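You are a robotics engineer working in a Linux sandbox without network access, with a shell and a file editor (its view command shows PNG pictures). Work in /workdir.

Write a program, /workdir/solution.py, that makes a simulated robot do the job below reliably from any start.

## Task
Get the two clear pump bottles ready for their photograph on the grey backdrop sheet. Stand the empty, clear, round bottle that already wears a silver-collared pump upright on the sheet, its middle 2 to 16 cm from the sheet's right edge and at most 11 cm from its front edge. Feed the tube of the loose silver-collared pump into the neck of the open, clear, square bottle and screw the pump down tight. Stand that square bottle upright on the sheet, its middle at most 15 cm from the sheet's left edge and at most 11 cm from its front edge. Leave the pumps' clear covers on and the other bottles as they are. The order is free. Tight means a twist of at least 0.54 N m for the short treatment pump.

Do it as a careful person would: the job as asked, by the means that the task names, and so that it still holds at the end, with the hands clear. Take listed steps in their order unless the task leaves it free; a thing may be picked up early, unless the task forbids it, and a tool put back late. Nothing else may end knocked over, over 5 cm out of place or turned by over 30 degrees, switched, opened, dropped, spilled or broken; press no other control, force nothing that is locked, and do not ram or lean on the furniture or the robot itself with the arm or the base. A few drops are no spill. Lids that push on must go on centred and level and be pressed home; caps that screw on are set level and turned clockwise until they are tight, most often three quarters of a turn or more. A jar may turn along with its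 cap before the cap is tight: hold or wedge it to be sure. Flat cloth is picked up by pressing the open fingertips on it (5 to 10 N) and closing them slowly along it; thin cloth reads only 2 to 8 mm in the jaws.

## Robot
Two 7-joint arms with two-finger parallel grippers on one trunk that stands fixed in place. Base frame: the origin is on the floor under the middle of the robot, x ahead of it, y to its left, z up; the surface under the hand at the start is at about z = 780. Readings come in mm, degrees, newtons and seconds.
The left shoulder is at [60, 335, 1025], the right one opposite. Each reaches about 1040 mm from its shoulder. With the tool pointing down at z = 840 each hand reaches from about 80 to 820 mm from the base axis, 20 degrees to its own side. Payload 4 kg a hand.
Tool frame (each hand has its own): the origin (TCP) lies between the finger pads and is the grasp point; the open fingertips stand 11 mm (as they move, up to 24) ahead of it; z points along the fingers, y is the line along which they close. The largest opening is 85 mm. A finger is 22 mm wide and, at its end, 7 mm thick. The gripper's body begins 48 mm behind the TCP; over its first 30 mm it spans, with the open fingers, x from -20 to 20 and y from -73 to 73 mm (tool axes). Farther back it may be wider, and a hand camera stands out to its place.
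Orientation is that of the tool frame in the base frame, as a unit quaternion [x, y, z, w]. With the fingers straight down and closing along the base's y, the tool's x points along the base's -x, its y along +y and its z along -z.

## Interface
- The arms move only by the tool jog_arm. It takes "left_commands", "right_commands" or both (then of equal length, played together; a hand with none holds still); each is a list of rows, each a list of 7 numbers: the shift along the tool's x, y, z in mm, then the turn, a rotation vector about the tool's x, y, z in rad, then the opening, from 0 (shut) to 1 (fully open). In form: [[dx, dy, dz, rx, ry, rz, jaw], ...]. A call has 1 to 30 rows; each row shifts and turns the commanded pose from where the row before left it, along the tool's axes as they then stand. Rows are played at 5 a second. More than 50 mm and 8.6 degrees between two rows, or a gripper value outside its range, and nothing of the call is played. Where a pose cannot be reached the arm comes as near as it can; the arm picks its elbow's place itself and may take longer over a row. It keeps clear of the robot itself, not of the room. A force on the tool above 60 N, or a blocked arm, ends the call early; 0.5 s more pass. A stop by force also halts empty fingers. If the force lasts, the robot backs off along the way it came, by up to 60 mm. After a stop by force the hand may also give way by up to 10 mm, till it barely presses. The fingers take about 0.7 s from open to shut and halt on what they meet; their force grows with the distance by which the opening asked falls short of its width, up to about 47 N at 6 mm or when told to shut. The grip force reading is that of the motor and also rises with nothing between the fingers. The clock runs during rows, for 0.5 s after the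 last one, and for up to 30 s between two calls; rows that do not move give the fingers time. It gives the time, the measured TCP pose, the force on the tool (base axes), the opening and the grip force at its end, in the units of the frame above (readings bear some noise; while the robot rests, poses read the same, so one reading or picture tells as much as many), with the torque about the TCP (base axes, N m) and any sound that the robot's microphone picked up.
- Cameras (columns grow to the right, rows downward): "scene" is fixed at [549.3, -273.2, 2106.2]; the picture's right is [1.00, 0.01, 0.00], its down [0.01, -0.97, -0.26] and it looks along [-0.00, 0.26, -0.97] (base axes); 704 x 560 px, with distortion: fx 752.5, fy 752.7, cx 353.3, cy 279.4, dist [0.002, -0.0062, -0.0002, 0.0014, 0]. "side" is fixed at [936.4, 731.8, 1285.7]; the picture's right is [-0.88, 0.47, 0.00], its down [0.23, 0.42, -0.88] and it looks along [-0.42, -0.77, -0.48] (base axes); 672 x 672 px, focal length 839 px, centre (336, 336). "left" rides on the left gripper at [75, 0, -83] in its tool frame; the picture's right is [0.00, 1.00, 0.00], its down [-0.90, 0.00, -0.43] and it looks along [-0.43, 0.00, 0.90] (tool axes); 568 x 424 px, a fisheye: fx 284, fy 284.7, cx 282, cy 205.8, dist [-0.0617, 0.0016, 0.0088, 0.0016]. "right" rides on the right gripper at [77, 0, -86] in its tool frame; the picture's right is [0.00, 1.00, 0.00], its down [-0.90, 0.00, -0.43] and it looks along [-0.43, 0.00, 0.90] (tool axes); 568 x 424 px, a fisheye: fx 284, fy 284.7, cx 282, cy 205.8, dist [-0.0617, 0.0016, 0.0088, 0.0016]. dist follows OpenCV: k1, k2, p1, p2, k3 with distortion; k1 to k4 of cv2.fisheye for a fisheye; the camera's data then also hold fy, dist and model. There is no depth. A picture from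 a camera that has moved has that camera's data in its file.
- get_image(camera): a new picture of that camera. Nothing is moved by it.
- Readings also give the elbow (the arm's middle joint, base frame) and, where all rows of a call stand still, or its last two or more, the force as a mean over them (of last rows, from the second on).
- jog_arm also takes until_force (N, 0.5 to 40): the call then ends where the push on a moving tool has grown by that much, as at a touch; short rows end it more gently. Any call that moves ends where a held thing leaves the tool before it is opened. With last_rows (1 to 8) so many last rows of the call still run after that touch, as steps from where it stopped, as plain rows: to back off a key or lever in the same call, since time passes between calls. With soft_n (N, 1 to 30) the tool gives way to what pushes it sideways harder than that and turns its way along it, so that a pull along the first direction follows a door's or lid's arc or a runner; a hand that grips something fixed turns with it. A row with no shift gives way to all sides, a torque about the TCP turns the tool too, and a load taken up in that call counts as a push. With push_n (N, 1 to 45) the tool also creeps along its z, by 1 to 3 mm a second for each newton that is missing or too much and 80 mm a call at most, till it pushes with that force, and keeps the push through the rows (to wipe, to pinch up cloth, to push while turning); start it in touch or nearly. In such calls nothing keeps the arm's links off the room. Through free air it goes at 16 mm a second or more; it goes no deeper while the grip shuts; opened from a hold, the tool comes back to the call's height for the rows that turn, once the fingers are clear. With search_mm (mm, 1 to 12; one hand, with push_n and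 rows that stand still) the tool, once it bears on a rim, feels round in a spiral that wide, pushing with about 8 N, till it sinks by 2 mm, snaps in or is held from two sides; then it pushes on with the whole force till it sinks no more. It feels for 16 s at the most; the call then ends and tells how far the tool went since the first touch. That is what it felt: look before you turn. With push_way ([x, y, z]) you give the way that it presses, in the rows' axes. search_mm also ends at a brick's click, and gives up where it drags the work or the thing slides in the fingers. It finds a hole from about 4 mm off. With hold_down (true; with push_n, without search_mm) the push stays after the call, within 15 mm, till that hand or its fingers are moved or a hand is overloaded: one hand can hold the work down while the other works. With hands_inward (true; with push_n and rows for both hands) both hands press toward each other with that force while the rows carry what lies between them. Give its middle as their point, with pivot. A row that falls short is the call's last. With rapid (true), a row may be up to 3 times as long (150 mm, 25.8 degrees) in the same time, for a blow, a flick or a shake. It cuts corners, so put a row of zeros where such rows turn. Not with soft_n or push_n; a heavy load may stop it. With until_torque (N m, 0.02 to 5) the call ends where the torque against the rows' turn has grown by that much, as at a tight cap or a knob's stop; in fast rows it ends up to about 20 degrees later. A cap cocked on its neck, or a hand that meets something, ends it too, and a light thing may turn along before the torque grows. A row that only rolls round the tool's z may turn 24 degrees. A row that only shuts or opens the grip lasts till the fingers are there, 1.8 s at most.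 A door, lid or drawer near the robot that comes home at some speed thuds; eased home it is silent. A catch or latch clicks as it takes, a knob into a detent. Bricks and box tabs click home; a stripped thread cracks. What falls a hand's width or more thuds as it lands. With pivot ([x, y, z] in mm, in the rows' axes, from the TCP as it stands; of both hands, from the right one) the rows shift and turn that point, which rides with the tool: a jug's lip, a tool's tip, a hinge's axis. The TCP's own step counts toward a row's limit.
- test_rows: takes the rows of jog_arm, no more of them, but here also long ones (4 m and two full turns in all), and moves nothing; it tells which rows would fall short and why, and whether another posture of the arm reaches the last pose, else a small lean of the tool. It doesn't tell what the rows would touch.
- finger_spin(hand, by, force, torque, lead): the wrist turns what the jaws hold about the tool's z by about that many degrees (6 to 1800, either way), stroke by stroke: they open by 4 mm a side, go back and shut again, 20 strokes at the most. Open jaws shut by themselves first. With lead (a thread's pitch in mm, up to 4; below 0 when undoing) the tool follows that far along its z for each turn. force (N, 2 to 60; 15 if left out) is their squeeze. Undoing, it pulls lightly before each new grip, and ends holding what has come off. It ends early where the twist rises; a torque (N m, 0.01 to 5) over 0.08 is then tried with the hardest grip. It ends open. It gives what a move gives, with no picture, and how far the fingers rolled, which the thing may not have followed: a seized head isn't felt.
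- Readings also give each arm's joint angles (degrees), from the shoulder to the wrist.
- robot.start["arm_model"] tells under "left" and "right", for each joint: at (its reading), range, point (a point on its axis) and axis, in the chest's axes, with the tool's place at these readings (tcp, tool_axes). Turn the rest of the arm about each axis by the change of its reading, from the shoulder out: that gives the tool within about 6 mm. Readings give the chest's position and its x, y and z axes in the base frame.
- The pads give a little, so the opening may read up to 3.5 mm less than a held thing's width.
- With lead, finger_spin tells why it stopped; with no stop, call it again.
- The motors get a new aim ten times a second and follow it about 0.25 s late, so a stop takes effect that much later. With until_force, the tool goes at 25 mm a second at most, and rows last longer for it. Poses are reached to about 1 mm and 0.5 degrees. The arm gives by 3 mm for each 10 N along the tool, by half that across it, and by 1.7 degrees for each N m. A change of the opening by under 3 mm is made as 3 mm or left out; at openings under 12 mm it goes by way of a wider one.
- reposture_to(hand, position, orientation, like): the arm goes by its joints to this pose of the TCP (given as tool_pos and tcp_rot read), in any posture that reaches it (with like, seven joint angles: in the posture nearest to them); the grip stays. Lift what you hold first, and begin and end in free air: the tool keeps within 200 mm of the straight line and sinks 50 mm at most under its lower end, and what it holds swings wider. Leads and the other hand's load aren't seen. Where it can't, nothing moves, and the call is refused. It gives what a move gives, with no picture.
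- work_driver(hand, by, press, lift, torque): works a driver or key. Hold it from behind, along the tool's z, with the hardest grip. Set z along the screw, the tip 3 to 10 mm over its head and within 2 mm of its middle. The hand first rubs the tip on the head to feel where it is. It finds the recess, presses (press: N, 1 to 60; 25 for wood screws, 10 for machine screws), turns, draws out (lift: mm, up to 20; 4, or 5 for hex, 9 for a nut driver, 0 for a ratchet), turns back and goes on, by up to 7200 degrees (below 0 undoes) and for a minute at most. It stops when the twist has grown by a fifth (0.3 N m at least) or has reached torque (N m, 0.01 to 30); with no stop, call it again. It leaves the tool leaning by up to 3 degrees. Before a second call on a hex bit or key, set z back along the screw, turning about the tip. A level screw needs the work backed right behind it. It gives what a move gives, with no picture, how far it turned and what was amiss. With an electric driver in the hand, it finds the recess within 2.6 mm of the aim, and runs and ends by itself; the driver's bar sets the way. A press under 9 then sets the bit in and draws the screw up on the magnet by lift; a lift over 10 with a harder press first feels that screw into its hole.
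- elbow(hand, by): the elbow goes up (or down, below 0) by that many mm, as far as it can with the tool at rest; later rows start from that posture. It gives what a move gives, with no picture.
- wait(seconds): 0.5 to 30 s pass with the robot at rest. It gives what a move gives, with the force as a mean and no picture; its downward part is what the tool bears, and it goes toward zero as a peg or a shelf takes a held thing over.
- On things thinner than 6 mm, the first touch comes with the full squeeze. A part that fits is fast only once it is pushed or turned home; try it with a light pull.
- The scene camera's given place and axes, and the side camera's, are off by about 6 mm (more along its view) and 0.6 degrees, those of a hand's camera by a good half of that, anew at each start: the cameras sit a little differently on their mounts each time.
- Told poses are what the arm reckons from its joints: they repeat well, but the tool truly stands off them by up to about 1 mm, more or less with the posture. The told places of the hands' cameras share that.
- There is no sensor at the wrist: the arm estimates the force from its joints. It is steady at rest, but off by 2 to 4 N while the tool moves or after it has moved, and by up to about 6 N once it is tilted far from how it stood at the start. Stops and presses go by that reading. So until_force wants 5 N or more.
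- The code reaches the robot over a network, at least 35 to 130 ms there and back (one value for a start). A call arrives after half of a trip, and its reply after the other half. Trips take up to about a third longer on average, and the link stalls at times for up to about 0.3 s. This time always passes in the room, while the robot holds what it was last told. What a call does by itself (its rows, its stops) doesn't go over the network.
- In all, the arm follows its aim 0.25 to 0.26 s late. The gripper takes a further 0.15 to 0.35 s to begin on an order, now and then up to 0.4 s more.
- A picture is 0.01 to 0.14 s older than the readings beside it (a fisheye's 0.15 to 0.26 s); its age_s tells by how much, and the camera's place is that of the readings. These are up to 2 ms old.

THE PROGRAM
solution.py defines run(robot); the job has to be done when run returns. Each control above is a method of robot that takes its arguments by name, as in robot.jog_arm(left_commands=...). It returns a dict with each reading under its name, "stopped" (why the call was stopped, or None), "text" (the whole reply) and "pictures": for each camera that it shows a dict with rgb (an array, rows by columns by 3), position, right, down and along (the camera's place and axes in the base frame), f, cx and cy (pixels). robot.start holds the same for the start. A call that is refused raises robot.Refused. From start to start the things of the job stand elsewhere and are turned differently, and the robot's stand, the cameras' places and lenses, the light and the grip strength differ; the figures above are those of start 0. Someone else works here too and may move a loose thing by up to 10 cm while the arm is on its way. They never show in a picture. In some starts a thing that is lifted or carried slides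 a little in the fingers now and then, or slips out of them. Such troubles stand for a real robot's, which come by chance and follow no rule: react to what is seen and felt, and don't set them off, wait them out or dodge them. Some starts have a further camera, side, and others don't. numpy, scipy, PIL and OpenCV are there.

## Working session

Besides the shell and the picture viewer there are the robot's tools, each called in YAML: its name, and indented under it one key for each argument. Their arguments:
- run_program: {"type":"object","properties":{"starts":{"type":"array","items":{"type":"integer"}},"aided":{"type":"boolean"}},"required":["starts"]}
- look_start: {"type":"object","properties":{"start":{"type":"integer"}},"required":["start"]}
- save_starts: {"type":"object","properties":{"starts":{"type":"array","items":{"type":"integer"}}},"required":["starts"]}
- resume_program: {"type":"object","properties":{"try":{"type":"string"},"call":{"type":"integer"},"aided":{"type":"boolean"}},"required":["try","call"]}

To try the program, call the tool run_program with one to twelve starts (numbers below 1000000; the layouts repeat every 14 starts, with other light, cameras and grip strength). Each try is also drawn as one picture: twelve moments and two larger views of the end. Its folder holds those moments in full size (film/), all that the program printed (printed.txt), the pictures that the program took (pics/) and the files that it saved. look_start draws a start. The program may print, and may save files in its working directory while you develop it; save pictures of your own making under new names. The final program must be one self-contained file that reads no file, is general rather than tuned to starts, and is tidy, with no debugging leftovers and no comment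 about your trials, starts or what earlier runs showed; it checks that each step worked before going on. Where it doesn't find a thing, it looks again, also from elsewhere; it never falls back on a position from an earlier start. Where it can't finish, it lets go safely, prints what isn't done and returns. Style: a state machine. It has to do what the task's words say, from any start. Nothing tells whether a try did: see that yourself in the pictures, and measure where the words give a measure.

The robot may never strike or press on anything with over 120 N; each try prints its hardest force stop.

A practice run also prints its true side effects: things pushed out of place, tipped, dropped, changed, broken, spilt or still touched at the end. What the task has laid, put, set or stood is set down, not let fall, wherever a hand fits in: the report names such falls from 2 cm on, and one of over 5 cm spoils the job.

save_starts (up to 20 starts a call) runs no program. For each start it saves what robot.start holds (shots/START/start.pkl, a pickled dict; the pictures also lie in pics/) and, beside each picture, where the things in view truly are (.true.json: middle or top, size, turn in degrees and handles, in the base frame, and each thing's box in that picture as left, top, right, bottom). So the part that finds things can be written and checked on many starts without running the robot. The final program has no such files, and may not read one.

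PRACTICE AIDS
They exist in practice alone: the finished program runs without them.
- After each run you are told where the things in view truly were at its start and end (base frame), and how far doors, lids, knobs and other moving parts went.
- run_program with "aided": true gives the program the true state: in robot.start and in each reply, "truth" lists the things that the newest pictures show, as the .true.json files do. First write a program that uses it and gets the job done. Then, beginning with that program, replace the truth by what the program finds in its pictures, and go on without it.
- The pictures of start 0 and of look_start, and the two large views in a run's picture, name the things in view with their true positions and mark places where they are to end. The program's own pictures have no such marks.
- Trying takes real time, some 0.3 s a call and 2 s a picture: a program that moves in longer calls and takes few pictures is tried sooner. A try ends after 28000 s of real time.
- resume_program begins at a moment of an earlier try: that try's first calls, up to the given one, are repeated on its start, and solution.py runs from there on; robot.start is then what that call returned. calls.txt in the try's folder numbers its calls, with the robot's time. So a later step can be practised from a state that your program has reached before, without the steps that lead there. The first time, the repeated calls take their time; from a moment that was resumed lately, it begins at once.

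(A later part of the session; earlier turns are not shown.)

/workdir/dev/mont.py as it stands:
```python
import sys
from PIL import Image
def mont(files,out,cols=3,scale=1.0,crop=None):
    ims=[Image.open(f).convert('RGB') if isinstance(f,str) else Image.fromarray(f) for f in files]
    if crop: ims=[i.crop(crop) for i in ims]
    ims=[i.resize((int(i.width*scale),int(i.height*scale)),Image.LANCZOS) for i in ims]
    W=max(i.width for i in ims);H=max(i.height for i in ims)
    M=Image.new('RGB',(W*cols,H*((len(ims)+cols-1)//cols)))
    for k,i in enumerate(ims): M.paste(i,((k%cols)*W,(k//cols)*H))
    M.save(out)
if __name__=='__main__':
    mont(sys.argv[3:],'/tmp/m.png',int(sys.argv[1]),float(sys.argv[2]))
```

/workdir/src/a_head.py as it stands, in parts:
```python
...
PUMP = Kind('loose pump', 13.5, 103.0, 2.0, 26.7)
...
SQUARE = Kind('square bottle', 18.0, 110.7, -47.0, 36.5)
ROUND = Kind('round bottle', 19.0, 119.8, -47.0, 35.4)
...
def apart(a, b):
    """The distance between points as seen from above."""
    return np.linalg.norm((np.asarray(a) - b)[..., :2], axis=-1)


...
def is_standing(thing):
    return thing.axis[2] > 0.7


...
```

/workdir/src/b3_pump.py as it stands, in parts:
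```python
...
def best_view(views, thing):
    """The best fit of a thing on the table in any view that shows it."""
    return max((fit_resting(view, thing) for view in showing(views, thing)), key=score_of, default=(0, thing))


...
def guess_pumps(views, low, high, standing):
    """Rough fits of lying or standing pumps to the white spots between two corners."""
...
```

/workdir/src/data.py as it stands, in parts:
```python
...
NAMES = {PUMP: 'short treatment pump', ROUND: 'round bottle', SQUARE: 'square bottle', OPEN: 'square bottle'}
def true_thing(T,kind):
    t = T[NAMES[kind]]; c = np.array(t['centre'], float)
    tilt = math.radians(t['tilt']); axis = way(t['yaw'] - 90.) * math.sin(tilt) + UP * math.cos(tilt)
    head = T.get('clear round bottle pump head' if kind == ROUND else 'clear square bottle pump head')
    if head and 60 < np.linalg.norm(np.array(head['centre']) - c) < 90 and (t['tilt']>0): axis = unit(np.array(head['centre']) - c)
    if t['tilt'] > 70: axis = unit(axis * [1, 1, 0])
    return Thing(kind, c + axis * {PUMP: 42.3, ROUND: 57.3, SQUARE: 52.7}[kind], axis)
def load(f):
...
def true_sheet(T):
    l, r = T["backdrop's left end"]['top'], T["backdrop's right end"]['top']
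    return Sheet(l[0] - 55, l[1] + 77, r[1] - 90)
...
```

run_program:
  starts: [17,18,19,20,21,22,23,24,25,26,27]
  aided: true

```text
start 17: the program ran to its end; ended at 290 s after 147 calls; force stops 0; side effects: none; picture: runs/015_start17/film.png
truly, at the start (base frame, mm): round bottle middle [808.0, -134.0, 799.0], turned 103.0 degrees; backdrop's right end top [768.0, -265.0, 780.0], turned -90.0 degrees; square bottle middle [611.0, 15.0, 838.0], turned 99.0 degrees; backdrop's left end top [768.0, 168.0, 780.0], turned -90.0 degrees; overcap middle [537.0, -204.0, 793.0], turned -90.0 degrees; clear square bottle pump head middle [535.0, -204.0, 793.0], slid to -0.0 (shut 0.0, open 5.0); short treatment pump middle [603.0, -204.0, 793.0], turned -90.0 degrees
truly, at the end (base frame, mm): round bottle middle [763.0, -261.0, 843.0], turned 56.0 degrees; backdrop's right end top [768.0, -265.0, 780.0], turned -90.0 degrees; square bottle middle [763.0, 166.0, 838.0], turned 139.0 degrees; backdrop's left end top [768.0, 168.0, 780.0], turned -90.0 degrees; overcap middle [763.0, -261.0, 924.0], turned 56.0 degrees; clear round bottle pump head middle [763.0, -261.0, 925.0], slid to -0.0 (shut 0.0, open 5.0); treatment pump middle [763.0, -261.0, 853.0], turned 56.0 degrees; overcap middle [763.0, 166.0, 915.0], turned -40.0 degrees; clear square bottle pump head middle [763.0, 166.0, 917.0], slid to -0.0 (shut 0.0, open 5.0); short treatment pump middle [763.0, 166.0, 849.0], turned -40.0 degrees; overcap middle [840.0, 445.0, 946.0], turned -90.0 degrees; brown slim bottle pump head middle [840.0, 445.0, 948.0], slid to -0.0 (shut 0.0, open 5.0); slim bottle middle [845.0, 310.0, 854.0], turned -90.0 degrees; medium treatment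 pump middle [840.0, 445.0, 864.0], turned -90.0 degrees; slim bottle middle [835.0, 375.0, 854.0], turned -90.0 degrees; slim bottle middle [840.0, 445.0, 854.0], turned -90.0 degrees
truly, parts that move: clear square bottle pump head slides from 0 (shut) to 5 (open) mm: -0 at the start, -0 to -0 on the way, -0 at the end; brown slim bottle pump head slides from 0 (shut) to 5 (open) mm: -0 at the start, -0 to -0 on the way, -0 at the end; clear round bottle pump head slides from 0 (shut) to 5 (open) mm: -0 at the start, -0 to -0 on the way, -0 at the end; clear lotion sample bottle pump head slides from 0 (shut) to 5 (open) mm: -0 at the start, -0 to -0 on the way, -0 at the end
t176 survey SETBACK the square bottle is not in sight
Both bottles stand ready on the sheet. t=290 15 states []

start 18: the program ran to its end; ended at 285 s after 133 calls; force stops 0; side effects: none; picture: runs/015_start18/film.png
truly, at the start (base frame, mm): round bottle middle [808.0, -84.0, 799.0], turned 103.0 degrees; backdrop's right end top [768.0, -215.0, 780.0], turned -90.0 degrees; square bottle middle [594.0, 42.0, 838.0], turned -5.0 degrees; backdrop's left end top [768.0, 218.0, 780.0], turned -90.0 degrees; overcap middle [537.0, -171.0, 794.0], turned -89.0 degrees; clear square bottle pump head middle [535.0, -171.0, 794.0], slid to -0.0 (shut 0.0, open 5.0); short treatment pump middle [603.0, -171.0, 794.0], turned -89.0 degrees
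truly, at the end (base frame, mm): round bottle middle [766.0, -214.0, 843.0], turned 55.0 degrees; backdrop's right end top [768.0, -215.0, 780.0], turned -90.0 degrees; square bottle middle [766.0, 216.0, 838.0], turned 48.0 degrees; backdrop's left end top [768.0, 218.0, 780.0], turned -90.0 degrees; overcap middle [766.0, -214.0, 923.0], turned 55.0 degrees; clear round bottle pump head middle [766.0, -214.0, 925.0], slid to -0.0 (shut 0.0, open 5.0); overcap middle [766.0, 216.0, 915.0], turned -100.0 degrees; clear square bottle pump head middle [766.0, 216.0, 917.0], slid to -0.0 (shut 0.0, open 5.0); treatment pump middle [766.0, -214.0, 853.0], turned 55.0 degrees; short treatment pump middle [766.0, 216.0, 849.0], turned -100.0 degrees; round bottle middle [767.0, 61.0, 799.0], turned 2.0 degrees; round bottle middle [805.0, 61.0, 799.0], turned 2.0 degrees; round bottle middle [843.0, 62.0, 799.0], turned 1.0 degrees; slim bottle middle [845.0, 360.0, 854.0], turned -90.0 degrees; round bottle middle [880.0, 64.0, 799.0], turned -179.0 degrees
truly, parts that move: clear square bottle pump head slides from 0 (shut) to 5 (open) mm: -0 at the start, -0 to -0 on the way, -0 at the end; clear round bottle pump head slides from 0 (shut) to 5 (open) mm: -0 at the start, -0 to -0 on the way, -0 at the end; clear lotion sample bottle pump head slides from 0 (shut) to 5 (open) mm: -0 at the start, -0 to -0 on the way, -0 at the end
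Both bottles stand ready on the sheet. t=285 13 states []

start 19: the program ran to its end; ended at 270 s after 135 calls; force stops 0; side effects: none; picture: runs/015_start19/film.png
truly, at the start (base frame, mm): round bottle middle [758.0, -133.0, 799.0], turned 103.0 degrees; backdrop's right end top [718.0, -265.0, 780.0], turned -90.0 degrees; square bottle middle [575.0, -12.0, 838.0], turned -114.0 degrees; backdrop's left end top [718.0, 168.0, 780.0], turned -90.0 degrees; overcap middle [487.0, -221.0, 794.0], turned -89.0 degrees; clear square bottle pump head middle [485.0, -221.0, 794.0], slid to -0.0 (shut 0.0, open 5.0); short treatment pump middle [553.0, -221.0, 794.0], turned -89.0 degrees; round bottle middle [717.0, 11.0, 799.0], turned 2.0 degrees; slim bottle middle [795.0, 310.0, 854.0], turned -90.0 degrees; slim bottle middle [785.0, 375.0, 854.0], turned -90.0 degrees; round bottle middle [755.0, 11.0, 799.0], turned 2.0 degrees; overcap middle [790.0, 445.0, 946.0], turned -90.0 degrees; brown slim bottle pump head middle [790.0, 445.0, 948.0], slid to -0.0 (shut 0.0, open 5.0); medium treatment pump middle [790.0, 445.0, 864.0], turned -90.0 degrees; round bottle middle [793.0, 12.0, 799.0], turned 1.0 degrees; slim bottle middle [790.0, 445.0, 854.0], turned -90.0 degrees
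truly, at the end (base frame, mm): round bottle middle [719.0, -259.0, 843.0], turned 56.0 degrees; backdrop's right end top [718.0, -265.0, 780.0], turned -90.0 degrees; square bottle middle [715.0, 168.0, 838.0], turned -130.0 degrees; backdrop's left end top [718.0, 168.0, 780.0], turned -90.0 degrees; overcap middle [715.0, 168.0, 915.0], turned -104.0 degrees; clear square bottle pump head middle [715.0, 168.0, 917.0], slid to -0.0 (shut 0.0, open 5.0); overcap middle [719.0, -259.0, 923.0], turned 56.0 degrees; clear round bottle pump head middle [719.0, -259.0, 925.0], slid to -0.0 (shut 0.0, open 5.0); short treatment pump middle [715.0, 168.0, 849.0], turned -104.0 degrees; treatment pump middle [719.0, -259.0, 853.0], turned 56.0 degrees; round bottle middle [717.0, 11.0, 799.0], turned 2.0 degrees; round bottle middle [755.0, 11.0, 799.0], turned 2.0 degrees; slim bottle middle [795.0, 310.0, 854.0], turned -90.0 degrees; round bottle middle [793.0, 12.0, 799.0], turned 1.0 degrees; overcap middle [790.0, 445.0, 946.0], turned -90.0 degrees; brown slim bottle pump head middle [790.0, 445.0, 948.0], slid to -0.0 (shut 0.0, open 5.0)
truly, parts that move: clear square bottle pump head slides from 0 (shut) to 5 (open) mm: -0 at the start, -0 to -0 on the way, -0 at the end; brown slim bottle pump head slides from 0 (shut) to 5 (open) mm: -0 at the start, -0 to -0 on the way, -0 at the end; clear round bottle pump head slides from 0 (shut) to 5 (open) mm: -0 at the start, -0 to -0 on the way, -0 at the end; clear lotion sample bottle pump head slides from 0 (shut) to 5 (open) mm: -0 at the start, -0 to -0 on the way, -0 at the end
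Both bottles stand ready on the sheet. t=270 13 states []

start 20: the program ran to its end; ended at 279 s after 136 calls; force stops 0; side effects: none; picture: runs/015_start20/film.png
truly, at the start (base frame, mm): round bottle middle [808.0, -134.0, 799.0], turned 103.0 degrees; backdrop's right end top [768.0, -265.0, 780.0], turned -90.0 degrees; square bottle middle [600.0, 16.0, 838.0], turned -29.0 degrees; backdrop's left end top [768.0, 168.0, 780.0], turned -90.0 degrees; overcap middle [537.0, -221.0, 794.0], turned -89.0 degrees; clear square bottle pump head middle [535.0, -221.0, 794.0], slid to -0.0 (shut 0.0, open 5.0); short treatment pump middle [603.0, -221.0, 794.0], turned -89.0 degrees; round bottle middle [767.0, 11.0, 799.0], turned 2.0 degrees
truly, at the end (base frame, mm): round bottle middle [766.0, -262.0, 843.0], turned 56.0 degrees; backdrop's right end top [768.0, -265.0, 780.0], turned -90.0 degrees; square bottle middle [766.0, 168.0, 839.0], turned -43.0 degrees; backdrop's left end top [768.0, 168.0, 780.0], turned -90.0 degrees; overcap middle [766.0, 168.0, 915.0], turned -104.0 degrees; clear square bottle pump head middle [766.0, 168.0, 917.0], slid to -0.0 (shut 0.0, open 5.0); overcap middle [766.0, -262.0, 924.0], turned 56.0 degrees; clear round bottle pump head middle [766.0, -262.0, 925.0], slid to -0.0 (shut 0.0, open 5.0); short treatment pump middle [766.0, 168.0, 849.0], turned -104.0 degrees; treatment pump middle [766.0, -262.0, 853.0], turned 56.0 degrees; round bottle middle [767.0, 11.0, 799.0], turned 2.0 degrees; round bottle middle [805.0, 11.0, 799.0], turned 2.0 degrees; slim bottle middle [845.0, 310.0, 854.0], turned -90.0 degrees; round bottle middle [843.0, 12.0, 799.0], turned 1.0 degrees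; overcap middle [840.0, 445.0, 946.0], turned -90.0 degrees; brown slim bottle pump head middle [840.0, 445.0, 948.0], slid to -0.0 (shut 0.0, open 5.0)
truly, parts that move: clear square bottle pump head slides from 0 (shut) to 5 (open) mm: -0 at the start, -0 to -0 on the way, -0 at the end; brown slim bottle pump head slides from 0 (shut) to 5 (open) mm: -0 at the start, -0 to -0 on the way, -0 at the end; clear round bottle pump head slides from 0 (shut) to 5 (open) mm: -0 at the start, -0 to -0 on the way, -0 at the end; clear lotion sample bottle pump head slides from 0 (shut) to 5 (open) mm: -0 at the start, -0 to -0 on the way, -0 at the end
Both bottles stand ready on the sheet. t=279 13 states []

start 21: the program ran to its end; ended at 271 s after 134 calls; force stops 0; side effects: none; picture: runs/015_start21/film.png
truly, at the start (base frame, mm): round bottle middle [758.0, -84.0, 799.0], turned 103.0 degrees; backdrop's right end top [718.0, -215.0, 780.0], turned -90.0 degrees; square bottle middle [569.0, 60.0, 838.0], turned -134.0 degrees; backdrop's left end top [718.0, 218.0, 780.0], turned -90.0 degrees; overcap middle [487.0, -154.0, 793.0], turned -90.0 degrees; clear square bottle pump head middle [485.0, -154.0, 793.0], slid to -0.0 (shut 0.0, open 5.0); short treatment pump middle [553.0, -154.0, 793.0], turned -90.0 degrees; round bottle middle [717.0, 61.0, 799.0], turned 2.0 degrees
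truly, at the end (base frame, mm): round bottle middle [718.0, -211.0, 843.0], turned 56.0 degrees; backdrop's right end top [718.0, -215.0, 780.0], turned -90.0 degrees; square bottle middle [718.0, 216.0, 839.0], turned -131.0 degrees; backdrop's left end top [718.0, 218.0, 780.0], turned -90.0 degrees; overcap middle [718.0, -211.0, 923.0], turned 56.0 degrees; clear round bottle pump head middle [717.0, -211.0, 925.0], slid to -0.0 (shut 0.0, open 5.0); overcap middle [718.0, 216.0, 915.0], turned -39.0 degrees; clear square bottle pump head middle [717.0, 216.0, 917.0], slid to -0.0 (shut 0.0, open 5.0); treatment pump middle [718.0, -211.0, 853.0], turned 56.0 degrees; short treatment pump middle [718.0, 216.0, 849.0], turned -39.0 degrees; round bottle middle [717.0, 61.0, 799.0], turned 2.0 degrees; round bottle middle [755.0, 61.0, 799.0], turned 2.0 degrees; round bottle middle [793.0, 62.0, 799.0], turned 1.0 degrees; round bottle middle [830.0, 64.0, 799.0], turned -179.0 degrees; slim bottle middle [795.0, 360.0, 854.0], turned -90.0 degrees; slim bottle middle [785.0, 425.0, 854.0], turned -90.0 degrees
truly, parts that move: clear square bottle pump head slides from 0 (shut) to 5 (open) mm: -0 at the start, -0 to -0 on the way, -0 at the end; brown slim bottle pump head slides from 0 (shut) to 5 (open) mm: -0 at the start, -0 to -0 on the way, -0 at the end; clear round bottle pump head slides from 0 (shut) to 5 (open) mm: -0 at the start, -0 to -0 on the way, -0 at the end; clear lotion sample bottle pump head slides from 0 (shut) to 5 (open) mm: -0 at the start, -0 to -0 on the way, -0 at the end
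Both bottles stand ready on the sheet. t=271 13 states []

start 22: the program ran to its end; ended at 278 s after 131 calls; force stops 0; side effects: none; picture: runs/015_start22/film.png
truly, at the start (base frame, mm): round bottle middle [708.0, -134.0, 799.0], turned 103.0 degrees; backdrop's right end top [668.0, -265.0, 780.0], turned -90.0 degrees; square bottle middle [503.0, 6.0, 838.0], turned 121.0 degrees; backdrop's left end top [668.0, 168.0, 780.0], turned -90.0 degrees; clear square bottle pump head middle [435.0, -221.0, 794.0], slid to -0.0 (shut 0.0, open 5.0); overcap middle [437.0, -221.0, 794.0], turned -89.0 degrees; short treatment pump middle [503.0, -221.0, 794.0], turned -89.0 degrees; round bottle middle [667.0, 11.0, 799.0], turned 2.0 degrees; round bottle middle [705.0, 11.0, 799.0], turned 2.0 degrees; slim bottle middle [745.0, 310.0, 854.0], turned -90.0 degrees
truly, at the end (base frame, mm): round bottle middle [667.0, -263.0, 843.0], turned 55.0 degrees; backdrop's right end top [668.0, -265.0, 780.0], turned -90.0 degrees; square bottle middle [667.0, 168.0, 839.0], turned 140.0 degrees; backdrop's left end top [668.0, 168.0, 780.0], turned -90.0 degrees; overcap middle [667.0, 168.0, 915.0], turned -112.0 degrees; clear square bottle pump head middle [667.0, 168.0, 917.0], slid to -0.0 (shut 0.0, open 5.0); overcap middle [667.0, -263.0, 923.0], turned 55.0 degrees; clear round bottle pump head middle [667.0, -263.0, 925.0], slid to -0.0 (shut 0.0, open 5.0); short treatment pump middle [667.0, 168.0, 849.0], turned -112.0 degrees; treatment pump middle [667.0, -263.0, 853.0], turned 55.0 degrees; round bottle middle [667.0, 11.0, 799.0], turned 2.0 degrees; slim bottle middle [745.0, 310.0, 854.0], turned -90.0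 degrees; round bottle middle [705.0, 11.0, 799.0], turned 2.0 degrees; round bottle middle [743.0, 12.0, 799.0], turned 1.0 degrees; overcap middle [740.0, 445.0, 946.0], turned -90.0 degrees; brown slim bottle pump head middle [740.0, 445.0, 948.0], slid to -0.0 (shut 0.0, open 5.0)
truly, parts that move: clear square bottle pump head slides from 0 (shut) to 5 (open) mm: -0 at the start, -0 to -0 on the way, -0 at the end; brown slim bottle pump head slides from 0 (shut) to 5 (open) mm: -0 at the start, -0 to -0 on the way, -0 at the end; clear round bottle pump head slides from 0 (shut) to 5 (open) mm: -0 at the start, -0 to -0 on the way, -0 at the end; clear lotion sample bottle pump head slides from 0 (shut) to 5 (open) mm: -0 at the start, -0 to -0 on the way, -0 at the end
Both bottles stand ready on the sheet. t=278 13 states []

start 23: the program ran to its end; ended at 281 s after 141 calls; force stops 0; side effects: none; picture: runs/015_start23/film.png
truly, at the start (base frame, mm): round bottle middle [758.0, -84.0, 799.0], turned 103.0 degrees; backdrop's right end top [718.0, -215.0, 780.0], turned -90.0 degrees; square bottle middle [575.0, 68.0, 838.0], turned -74.0 degrees; backdrop's left end top [718.0, 218.0, 780.0], turned -90.0 degrees; overcap middle [487.0, -154.0, 793.0], turned -90.0 degrees; clear square bottle pump head middle [485.0, -154.0, 793.0], slid to -0.0 (shut 0.0, open 5.0); short treatment pump middle [553.0, -154.0, 793.0], turned -90.0 degrees; treatment pump middle [768.0, -81.0, 799.0], turned 103.0 degrees; drip tray middle [775.0, -445.0, 791.0], turned -90.0 degrees; overcap middle [827.0, -497.0, 927.0], turned -90.0 degrees; clear lotion sample bottle pump head middle [827.0, -497.0, 929.0], slid to -0.0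 (shut 0.0, open 5.0)
truly, at the end (base frame, mm): round bottle middle [717.0, -215.0, 843.0], turned 56.0 degrees; backdrop's right end top [718.0, -215.0, 780.0], turned -90.0 degrees; square bottle middle [718.0, 215.0, 838.0], turned -41.0 degrees; backdrop's left end top [718.0, 218.0, 780.0], turned -90.0 degrees; overcap middle [717.0, -215.0, 923.0], turned 56.0 degrees; clear round bottle pump head middle [717.0, -215.0, 925.0], slid to -0.0 (shut 0.0, open 5.0); overcap middle [718.0, 215.0, 915.0], turned -41.0 degrees; clear square bottle pump head middle [718.0, 215.0, 917.0], slid to -0.0 (shut 0.0, open 5.0); treatment pump middle [717.0, -215.0, 853.0], turned 56.0 degrees; short treatment pump middle [718.0, 215.0, 849.0], turned -41.0 degrees; round bottle middle [717.0, 61.0, 799.0], turned 2.0 degrees; round bottle middle [755.0, 61.0, 799.0], turned 2.0 degrees; round bottle middle [793.0, 62.0, 799.0], turned 1.0 degrees; round bottle middle [830.0, 64.0, 799.0], turned -179.0 degrees; slim bottle middle [795.0, 360.0, 854.0], turned -90.0 degrees; slim bottle middle [785.0, 425.0, 854.0], turned -90.0 degrees
truly, parts that move: clear square bottle pump head slides from 0 (shut) to 5 (open) mm: -0 at the start, -0 to -0 on the way, -0 at the end; clear lotion sample bottle pump head slides from 0 (shut) to 5 (open) mm: -0 at the start, -0 to -0 on the way, -0 at the end; clear round bottle pump head slides from 0 (shut) to 5 (open) mm: -0 at the start, -0 to -0 on the way, -0 at the end
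Both bottles stand ready on the sheet. t=281 13 states []

start 24: the program ran to its end; ended at 265 s after 131 calls; force stops 0; side effects: none; picture: runs/015_start24/film.png
truly, at the start (base frame, mm): round bottle middle [758.0, -84.0, 799.0], turned 103.0 degrees; backdrop's right end top [718.0, -215.0, 780.0], turned -90.0 degrees; square bottle middle [571.0, 68.0, 838.0], turned 26.0 degrees; backdrop's left end top [718.0, 218.0, 780.0], turned -90.0 degrees; clear square bottle pump head middle [485.0, -171.0, 794.0], slid to -0.0 (shut 0.0, open 5.0); overcap middle [487.0, -171.0, 794.0], turned -89.0 degrees; short treatment pump middle [553.0, -171.0, 794.0], turned -89.0 degrees; round bottle middle [717.0, 61.0, 799.0], turned 2.0 degrees; drip tray middle [775.0, -445.0, 791.0], turned -90.0 degrees; overcap middle [827.0, -497.0, 927.0], turned -90.0 degrees; clear lotion sample bottle pump head middle [827.0, -497.0, 929.0], slid to -0.0 (shut 0.0, open 5.0); treatment pump middle [768.0, -81.0, 799.0], turned 103.0 degrees; treatment pump middle [827.0, -497.0, 857.0], turned -90.0 degrees
truly, at the end (base frame, mm): round bottle middle [716.0, -213.0, 843.0], turned 56.0 degrees; backdrop's right end top [718.0, -215.0, 780.0], turned -90.0 degrees; square bottle middle [717.0, 218.0, 838.0], turned 49.0 degrees; backdrop's left end top [718.0, 218.0, 780.0], turned -90.0 degrees; overcap middle [716.0, -213.0, 923.0], turned 56.0 degrees; clear round bottle pump head middle [716.0, -213.0, 925.0], slid to -0.0 (shut 0.0, open 5.0); overcap middle [717.0, 218.0, 915.0], turned -100.0 degrees; clear square bottle pump head middle [717.0, 218.0, 917.0], slid to -0.0 (shut 0.0, open 5.0); treatment pump middle [716.0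, -213.0, 853.0], turned 56.0 degrees; short treatment pump middle [717.0, 218.0, 849.0], turned -100.0 degrees; round bottle middle [717.0, 61.0, 799.0], turned 2.0 degrees; round bottle middle [755.0, 61.0, 799.0], turned 2.0 degrees; round bottle middle [793.0, 62.0, 799.0], turned 1.0 degrees; round bottle middle [830.0, 64.0, 799.0], turned -179.0 degrees; slim bottle middle [795.0, 360.0, 854.0], turned -90.0 degrees; overcap middle [827.0, -497.0, 927.0], turned -90.0 degrees
truly, parts that move: clear square bottle pump head slides from 0 (shut) to 5 (open) mm: -0 at the start, -0 to -0 on the way, -0 at the end; clear lotion sample bottle pump head slides from 0 (shut) to 5 (open) mm: -0 at the start, -0 to -0 on the way, -0 at the end; clear round bottle pump head slides from 0 (shut) to 5 (open) mm: -0 at the start, -0 to -0 on the way, -0 at the end
Both bottles stand ready on the sheet. t=265 13 states []

start 25: the program ran to its end; ended at 280 s after 132 calls; force stops 0; side effects: none; picture: runs/015_start25/film.png
truly, at the start (base frame, mm): round bottle middle [758.0, -84.0, 799.0], turned 103.0 degrees; backdrop's right end top [718.0, -215.0, 780.0], turned -90.0 degrees; square bottle middle [577.0, 70.0, 838.0], turned -90.0 degrees; backdrop's left end top [718.0, 218.0, 780.0], turned -90.0 degrees; overcap middle [487.0, -171.0, 794.0], turned -89.0 degrees; clear square bottle pump head middle [485.0, -171.0, 794.0], slid to -0.0 (shut 0.0, open 5.0); round bottle middle [717.0, 61.0, 799.0], turned 2.0 degrees; short treatment pump middle [553.0, -171.0, 794.0], turned -89.0 degrees; round bottle middle [755.0, 61.0, 799.0], turned 2.0 degrees; slim bottle middle [795.0, 360.0, 854.0], turned -90.0 degrees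; round bottle middle [793.0, 62.0, 799.0], turned 1.0 degrees; slim bottle middle [785.0, 425.0, 854.0], turned -90.0 degrees; overcap middle [790.0, 495.0, 946.0], turned -90.0 degrees; brown slim bottle pump head middle [790.0, 495.0, 948.0], slid to -0.0 (shut 0.0, open 5.0); round bottle middle [830.0, 64.0, 799.0], turned -179.0 degrees; medium treatment pump middle [790.0, 495.0, 864.0], turned -90.0 degrees
truly, at the end (base frame, mm): round bottle middle [714.0, -214.0, 843.0], turned 55.0 degrees; backdrop's right end top [718.0, -215.0, 780.0], turned -90.0 degrees; square bottle middle [715.0, 219.0, 838.0], turned -41.0 degrees; backdrop's left end top [718.0, 218.0, 780.0], turned -90.0 degrees; overcap middle [714.0, -214.0, 924.0], turned 55.0 degrees; clear round bottle pump head middle [714.0, -214.0, 925.0], slid to -0.0 (shut 0.0, open 5.0); overcap middle [715.0, 219.0, 915.0], turned -108.0 degrees; clear square bottle pump head middle [715.0, 219.0, 917.0], slid to -0.0 (shut 0.0, open 5.0); treatment pump middle [714.0, -214.0, 853.0], turned 55.0 degrees; short treatment pump middle [715.0, 219.0, 849.0], turned -108.0 degrees; round bottle middle [717.0, 61.0, 799.0], turned 2.0 degrees; round bottle middle [755.0, 61.0, 799.0], turned 2.0 degrees; round bottle middle [793.0, 62.0, 799.0], turned 1.0 degrees; round bottle middle [830.0, 64.0, 799.0], turned -179.0 degrees; slim bottle middle [795.0, 360.0, 854.0], turned -90.0 degrees; overcap middle [827.0, -497.0, 927.0], turned -90.0 degrees
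truly, parts that move: clear square bottle pump head slides from 0 (shut) to 5 (open) mm: -0 at the start, -0 to -0 on the way, -0 at the end; brown slim bottle pump head slides from 0 (shut) to 5 (open) mm: -0 at the start, -0 to -0 on the way, -0 at the end; clear round bottle pump head slides from 0 (shut) to 5 (open) mm: -0 at the start, -0 to -0 on the way, -0 at the end; clear lotion sample bottle pump head slides from 0 (shut) to 5 (open) mm: -0 at the start, -0 to -0 on the way, -0 at the end
Both bottles stand ready on the sheet. t=280 13 states []

start 26: the program ran to its end; ended at 278 s after 131 calls; force stops 0; side effects: none; picture: runs/015_start26/film.png
truly, at the start (base frame, mm): round bottle middle [708.0, -134.0, 799.0], turned 103.0 degrees; backdrop's right end top [668.0, -265.0, 780.0], turned -90.0 degrees; square bottle middle [514.0, 7.0, 838.0], turned 20.0 degrees; backdrop's left end top [668.0, 168.0, 780.0], turned -90.0 degrees; short treatment pump middle [503.0, -221.0, 794.0], turned -89.0 degrees; clear square bottle pump head middle [435.0, -221.0, 794.0], slid to -0.0 (shut 0.0, open 5.0); overcap middle [437.0, -221.0, 794.0], turned -89.0 degrees; round bottle middle [667.0, 11.0, 799.0], turned 2.0 degrees; round bottle middle [705.0, 11.0, 799.0], turned 2.0 degrees; round bottle middle [743.0, 12.0, 799.0], turned 1.0 degrees; overcap middle [777.0, -547.0, 927.0], turned -90.0 degrees; clear lotion sample bottle pump head middle [777.0, -547.0, 929.0], slid to -0.0 (shut 0.0, open 5.0); slim bottle middle [745.0, 310.0, 854.0], turned -90.0 degrees; treatment pump middle [777.0, -547.0, 857.0], turned -90.0 degrees; drip tray middle [725.0, -495.0, 791.0], turned -90.0 degrees; treatment pump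 middle [718.0, -131.0, 799.0], turned 103.0 degrees
truly, at the end (base frame, mm): round bottle middle [665.0, -267.0, 843.0], turned 56.0 degrees; backdrop's right end top [668.0, -265.0, 780.0], turned -90.0 degrees; square bottle middle [669.0, 166.0, 839.0], turned 49.0 degrees; backdrop's left end top [668.0, 168.0, 780.0], turned -90.0 degrees; overcap middle [665.0, -267.0, 924.0], turned 56.0 degrees; overcap middle [669.0, 166.0, 915.0], turned -109.0 degrees; clear round bottle pump head middle [665.0, -267.0, 925.0], slid to -0.0 (shut 0.0, open 5.0); clear square bottle pump head middle [669.0, 166.0, 917.0], slid to -0.0 (shut 0.0, open 5.0); treatment pump middle [665.0, -267.0, 853.0], turned 56.0 degrees; short treatment pump middle [669.0, 166.0, 849.0], turned -109.0 degrees; round bottle middle [667.0, 11.0, 799.0], turned 2.0 degrees; slim bottle middle [745.0, 310.0, 854.0], turned -90.0 degrees; round bottle middle [705.0, 11.0, 799.0], turned 2.0 degrees; round bottle middle [743.0, 12.0, 799.0], turned 1.0 degrees; overcap middle [740.0, 445.0, 946.0], turned -90.0 degrees; brown slim bottle pump head middle [740.0, 445.0, 948.0], slid to -0.0 (shut 0.0, open 5.0)
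truly, parts that move: clear square bottle pump head slides from 0 (shut) to 5 (open) mm: -0 at the start, -0 to -0 on the way, -0 at the end; clear lotion sample bottle pump head slides from 0 (shut) to 5 (open) mm: -0 at the start, -0 to -0 on the way, -0 at the end; brown slim bottle pump head slides from 0 (shut) to 5 (open) mm: -0 at the start, -0 to -0 on the way, -0 at the end; clear round bottle pump head slides from 0 (shut) to 5 (open) mm: -0 at the start, -0 to -0 on the way, -0 at the end
Both bottles stand ready on the sheet. t=278 13 states []

start 27: the program ran to its end; ended at 274 s after 131 calls; force stops 0; side effects: none; picture: runs/015_start27/film.png
truly, at the start (base frame, mm): round bottle middle [758.0, -84.0, 799.0], turned 103.0 degrees; backdrop's right end top [718.0, -215.0, 780.0], turned -90.0 degrees; square bottle middle [540.0, 39.0, 838.0], turned 141.0 degrees; backdrop's left end top [718.0, 218.0, 780.0], turned -90.0 degrees; overcap middle [487.0, -171.0, 794.0], turned -89.0 degrees; clear square bottle pump head middle [485.0, -171.0, 794.0], slid to -0.0 (shut 0.0, open 5.0); short treatment pump middle [553.0, -171.0, 794.0], turned -89.0 degrees; round bottle middle [717.0, 61.0, 799.0], turned 2.0 degrees
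truly, at the end (base frame, mm): round bottle middle [718.0, -213.0, 843.0], turned 56.0 degrees; backdrop's right end top [718.0, -215.0, 780.0], turned -90.0 degrees; square bottle middle [716.0, 216.0, 838.0], turned 139.0 degrees; backdrop's left end top [718.0, 218.0, 780.0], turned -90.0 degrees; overcap middle [718.0, -213.0, 923.0], turned 56.0 degrees; clear round bottle pump head middle [718.0, -213.0, 925.0], slid to -0.0 (shut 0.0, open 5.0); overcap middle [716.0, 216.0, 915.0], turned -102.0 degrees; clear square bottle pump head middle [716.0, 216.0, 917.0], slid to -0.0 (shut 0.0, open 5.0); treatment pump middle [718.0, -213.0, 853.0], turned 56.0 degrees; short treatment pump middle [716.0, 216.0, 849.0], turned -102.0 degrees; round bottle middle [717.0, 61.0, 799.0], turned 2.0 degrees; round bottle middle [755.0, 61.0, 799.0], turned 2.0 degrees; round bottle middle [793.0, 62.0, 799.0], turned 1.0 degrees; slim bottle middle [795.0, 360.0, 854.0], turned -90.0 degrees; round bottle middle [830.0, 64.0, 799.0], turned -179.0 degrees; overcap middle [827.0, -497.0, 927.0], turned -90.0 degrees
truly, parts that move: clear square bottle pump head slides from 0 (shut) to 5 (open) mm: -0 at the start, -0 to -0 on the way, -0 at the end; clear round bottle pump head slides from 0 (shut) to 5 (open) mm: -0 at the start, -0 to -0 on the way, -0 at the end; clear lotion sample bottle pump head slides from 0 (shut) to 5 (open) mm: -0 at the start, -0 to -0 on the way, -0 at the end
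Both bottles stand ready on the sheet. t=274 13 states []
```

```bash
cd /workdir; for r in runs/015*; do echo $r $(grep -E "collar_height|fit_tube|fit_upright \([0-9.]+, (square|round)" $r/log.txt | sed -E 's/ *fit_tube \(([0-9.]{4}).*/tube \1/; s/ *collar_height/h/; s/ *fit_upright \(([0-9.]{4})[0-9]*, (square|round) bottle \[[^]]*\] (\[[^]]*\]).*/\2 \1 \3/' | tr '\n' ' ') "| open" $(grep -A8 "== hold_square" $r/log.txt | grep fit_open | cut -c15-18) "| tips" $(grep -c find_tip $r/log.txt) "| still" $(grep -c "still_there False" $r/log.txt) "roll" $(grep -o "asked for  [0-9.]*" $r/log.txt | cut -c11-); done; grep -n "find_things\|pic .*" runs/015_start17/log.txt | sed -n 19,36p | cut -c1-170
```

```text
runs/015_start17 tube 0.65 h -0.50 h -4.75 square 4.72 [-0. 0. 57.] round 4.94 [ 0. 1. 57.] | open 3.25 | tips 2 | still 0 roll 529.0
runs/015_start18 tube 0.53 h -1.25 h -6.00 square 5.00 [-0. 0. 57.] round 4.76 [ 2. 1. 57.] | open 3.32 | tips 2 | still 0 roll 515.0
runs/015_start19 tube 0.48 h -1.50 h -6.00 square 4.78 [ 0. -0. 57.] round 4.48 [ 3. 3. 57.] round 4.89 [-1. -1. 57.] | open 3.39 | tips 2 | still 0 roll 515.0
runs/015_start20 tube 0.64 h -1.00 h -5.75 square 5.01 [ 0. -0. 57.] round 5.26 [ 2. 2. 57.] round 5.62 [ 0. 0. 57.] | open 3.44 | tips 2 | still 0 roll 529.0
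runs/015_start21 tube 0.73 h -1.00 h -5.75 square 4.62 [-1. 1. 57.] round 5.32 [ 0. 0. 57.] | open 3.56 | tips 3 | still 0 roll 529.0
runs/015_start22 tube 0.68 h -1.50 h -6.00 square 5.05 [ 0. 0. 57.] round 5.50 [ 1. 0. 57.] | open 3.53 | tips 2 | still 0 roll 539.0
runs/015_start23 tube 0.56 h -1.50 h -6.25 square 5.26 [-1. 1. 57.] round 5.07 [ 3. 4. 57.] round 5.01 [-1. -1. 57.] | open 3.52 | tips 4 | still 0 roll 530.0
runs/015_start24 tube 0.70 h -0.75 h -6.00 square 4.83 [-0. 1. 57.] round 5.26 [-0. -0. 57.] | open 3.13 | tips 2 | still 0 roll 529.0
runs/015_start25 tube 0.79 h -2.25 h -5.25 square 5.13 [ 0. -0. 57.] round 5.50 [ 1. 0. 57.] | open 3.02 | tips 2 | still 0 roll 530.0
runs/015_start26 tube 0.60 h -1.50 h -6.00 square 4.84 [ 0. -0. 57.] round 5.34 [ 1. 1. 57.] | open 3.59 | tips 2 | still 0 roll 539.0
runs/015_start27 tube 0.69 h -0.50 h -5.50 square 4.94 [-1. 1. 57.] round 5.05 [ 1. 1. 57.] | open 3.49 | tips 2 | still 0 roll 529.0
105:  pic 18 right
118:  pic 19 left
120:  pic 20 left
121:  pic 21 right
123:  pic 22 right
124:    find_things (round bottle [ 857.6 -118.4  799. ] [55. 14.  0.])
136:  pic 23 left
138:  pic 24 left
139:  pic 25 right
141:  pic 26 right
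142:    find_things (square bottle [758.5 166.  890.7] [ 0.  0. 57.], round bottle [ 862.7 -121.3  799. ] [56. 12.  0.])
146:  pic 27 right
151:  pic 28 right
170:  pic 29 left
172:  pic 30 left
173:  pic 31 right
175:  pic 32 right
176:    find_things (square bottle [758.  166.5 890.7] [ 0.  0. 57.], round bottle [ 590.9 -154.9  799. ] [54. 19.  0.])
```

```bash
cd /workdir/src; cat > /tmp/t2.py <<'E'
import sys; sys.path.insert(0,'/workdir/src')
from data import *
from multiprocessing import Pool
def allfits(views, low, high):
    fits=[]
    for standing in (False, True):
        for like, guess in sorted(guess_pumps(views, low, high, standing), key=score_of)[-8:]:
            if like > 0.3:
                fit, thing = best_view(views, guess); fits.append((fit + 2 * like, thing, like))
    found=[]
    for fit, thing, like in sorted(fits, key=score_of, reverse=True):
        spine = thing.collar + np.outer(np.linspace(30, -90, 13), thing.axis)
        if all(apart(spine[:, None], other).min() > 18 for _, other in found): found.append(((fit,thing,like), spine))
    return [f for f,_ in found]
def one(fs):
    vs=[load(f) for f in fs]; T=vs[-1].T; sh=true_sheet(T)
    low=(sh.front-290,sh.right-90); high=(sh.front+240,sh.left+30)
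    tr={k:true_thing(T,k) for k in (SQUARE if vs[0].d['screwed'] else PUMP,ROUND) if NAMES[k] in T}
    out=[];false=0
    for fit,th,like in allfits(vs,low,high):
        k=[k for k,t in tr.items() if apart(t.collar,th.collar)<18]
        if k: out.append('%s%s %.1f(%.2f)'%(k[0].name[:2],'^' if is_standing(th) else '-',fit,like))
        elif not false: false='false %.1f(%.2f) %s %s'%(fit,like,np.round(th.collar[:2]-[sh.front,0]).astype(int),'^' if is_standing(th) else '-')
    return '%s %s | %s'%(vs[0].name,' '.join(sorted(out)),false)
jobs=[]
for r in sorted(glob.glob('/workdir/runs/'+sys.argv[1])):
    fs=sorted(glob.glob(r+'/p*_survey_*t.pkl')); jobs+=[fs[i:i+4] for i in range(0,len(fs)-3,4)]
with Pool(2) as p:
    for l in p.imap(one,jobs): print(l,flush=True)
E
OMP_NUM_THREADS=1 python3 /tmp/t2.py '015*'
```

```text
start17/p001 lo- 7.3(0.98) ro- 6.4(0.86) | false 4.5(0.50) [ 212 -448] -
start17/p019 ro- 6.3(0.86) sq^ 5.8(0.44) | false 4.7(0.61) [ 211 -451] -
start17/p023 ro- 6.1(0.81) sq^ 6.5(0.92) | false 5.0(0.74) [ 89 -21] -
start17/p029 ro- 6.7(0.99) sq^ 6.5(0.93) | false 5.0(0.74) [ 91 -21] -
start17/p036 ro^ 6.5(0.97) sq^ 6.3(0.86) | false 4.9(0.73) [ 92 -19] -
start18/p001 lo- 7.5(0.96) ro- 6.2(0.86) | false 4.9(0.64) [90 27] -
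start18/p019 ro- 6.2(0.86) sq^ 5.9(0.58) | false 5.0(0.65) [91 26] -
start18/p025 ro- 6.9(0.94) sq^ 6.4(0.76) | false 4.9(0.61) [91 26] -
start18/p032 ro^ 6.2(0.72) sq^ 5.9(0.58) | false 5.0(0.62) [91 27] -
start19/p001 lo- 7.0(0.95) ro- 6.4(0.87) | false 4.8(0.51) [ 213 -443] -
start19/p019 ro- 6.6(0.87) sq^ 6.6(0.95) | false 4.8(0.52) [ 215 -448] -
start19/p025 ro- 6.9(0.96) sq^ 6.6(0.94) | false 4.8(0.51) [ 215 -447] -
start19/p033 ro^ 5.7(0.70) sq^ 6.7(0.95) | false 4.5(0.61) [ 89 -20] -
start20/p001 lo- 7.4(0.99) ro- 6.9(0.94) | false 5.2(0.64) [ 219 -444] -
start20/p019 ro- 6.8(0.93) sq^ 6.5(0.65) | false 5.3(0.68) [ 220 -457] -
start20/p025 ro- 7.2(0.98) sq^ 6.5(0.71) | false 5.3(0.65) [ 220 -448] -
start20/p033 ro^ 6.2(0.72) sq^ 6.7(0.69) | false 5.0(0.79) [ 89 -22] -
start21/p001 lo- 7.3(1.00) ro- 7.2(0.95) | false 5.1(0.68) [88 32] -
start21/p021 ro- 7.2(0.97) sq^ 7.1(0.98) | false 5.3(0.71) [92 29] -
start21/p027 ro- 7.1(0.97) sq^ 7.0(0.99) | false 5.1(0.68) [87 29] -
start21/p034 ro^ 6.4(0.78) sq^ 7.1(0.99) | false 5.1(0.68) [90 30] -
start22/p001 lo- 6.9(0.99) ro- 7.0(0.97) | false 4.8(0.61) [ 222 -451] -
start22/p019 ro- 7.0(0.97) sq^ 6.9(0.99) | false 5.0(0.66) [ 215 -456] -
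start22/p025 ro- 7.0(0.98) sq^ 7.0(0.99) | false 4.8(0.66) [ 215 -456] -
start22/p032 ro^ 6.0(0.80) sq^ 7.0(0.99) | false 4.9(0.69) [ 220 -458] -
start23/p001 lo- 7.4(0.98) ro- 6.8(0.93) | false 4.8(0.66) [ 218 -399] -
start23/p023 ro- 6.8(0.93) sq^ 6.8(0.92) | false 4.9(0.67) [ 219 -398] -
start23/p029 ro- 7.1(0.94) sq^ 6.8(0.93) | false 4.9(0.66) [91 28] -
start23/p037 ro^ 6.4(0.73) sq^ 6.9(0.93) | false 4.9(0.62) [89 27] -
start24/p001 lo- 7.3(0.99) ro- 7.0(0.96) | false 4.9(0.71) [ 215 -403] -
start24/p019 ro- 6.9(0.95) sq^ 6.9(0.94) | false 5.1(0.69) [87 27] -
start24/p025 ro- 7.0(0.97) sq^ 6.9(0.93) | false 4.9(0.72) [87 27] -
start24/p032 ro^ 6.2(0.81) sq^ 7.0(0.94) | false 5.0(0.71) [88 27] -
start25/p001 lo- 7.6(0.99) ro- 7.0(0.96) | false 5.2(0.72) [89 26] -
start25/p019 ro- 7.0(0.96) sq^ 7.2(0.99) | false 5.2(0.72) [ 214 -391] -
start25/p025 ro- 7.3(0.99) sq^ 7.2(0.99) | false 5.2(0.73) [89 26] -
start25/p032 ro^ 6.6(0.87) sq^ 7.2(0.99) | false 5.3(0.74) [ 217 -401] -
start26/p001 lo- 6.8(0.98) ro- 6.7(0.94) | false 4.9(0.59) [ 217 -450] -
start26/p019 ro- 6.7(0.94) sq^ 6.7(0.96) | false 4.6(0.60) [ 216 -443] -
start26/p025 ro- 7.0(0.98) sq^ 6.8(0.96) | false 4.7(0.58) [ 216 -445] -
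start26/p032 ro^ 5.6(0.77) sq^ 6.6(0.96) | false 4.6(0.58) [ 216 -446] -
start27/p001 lo- 7.2(0.98) ro- 7.0(0.96) | false 5.0(0.66) [90 30] -
start27/p019 ro- 7.1(0.96) sq^ 6.8(0.98) | false 5.0(0.67) [91 29] -
start27/p025 ro- 7.0(0.96) sq^ 7.0(0.96) | false 4.9(0.64) [90 29] -
start27/p032 ro^ 6.2(0.73) sq^ 6.8(0.96) | false 4.9(0.69) [ 221 -392] -
```

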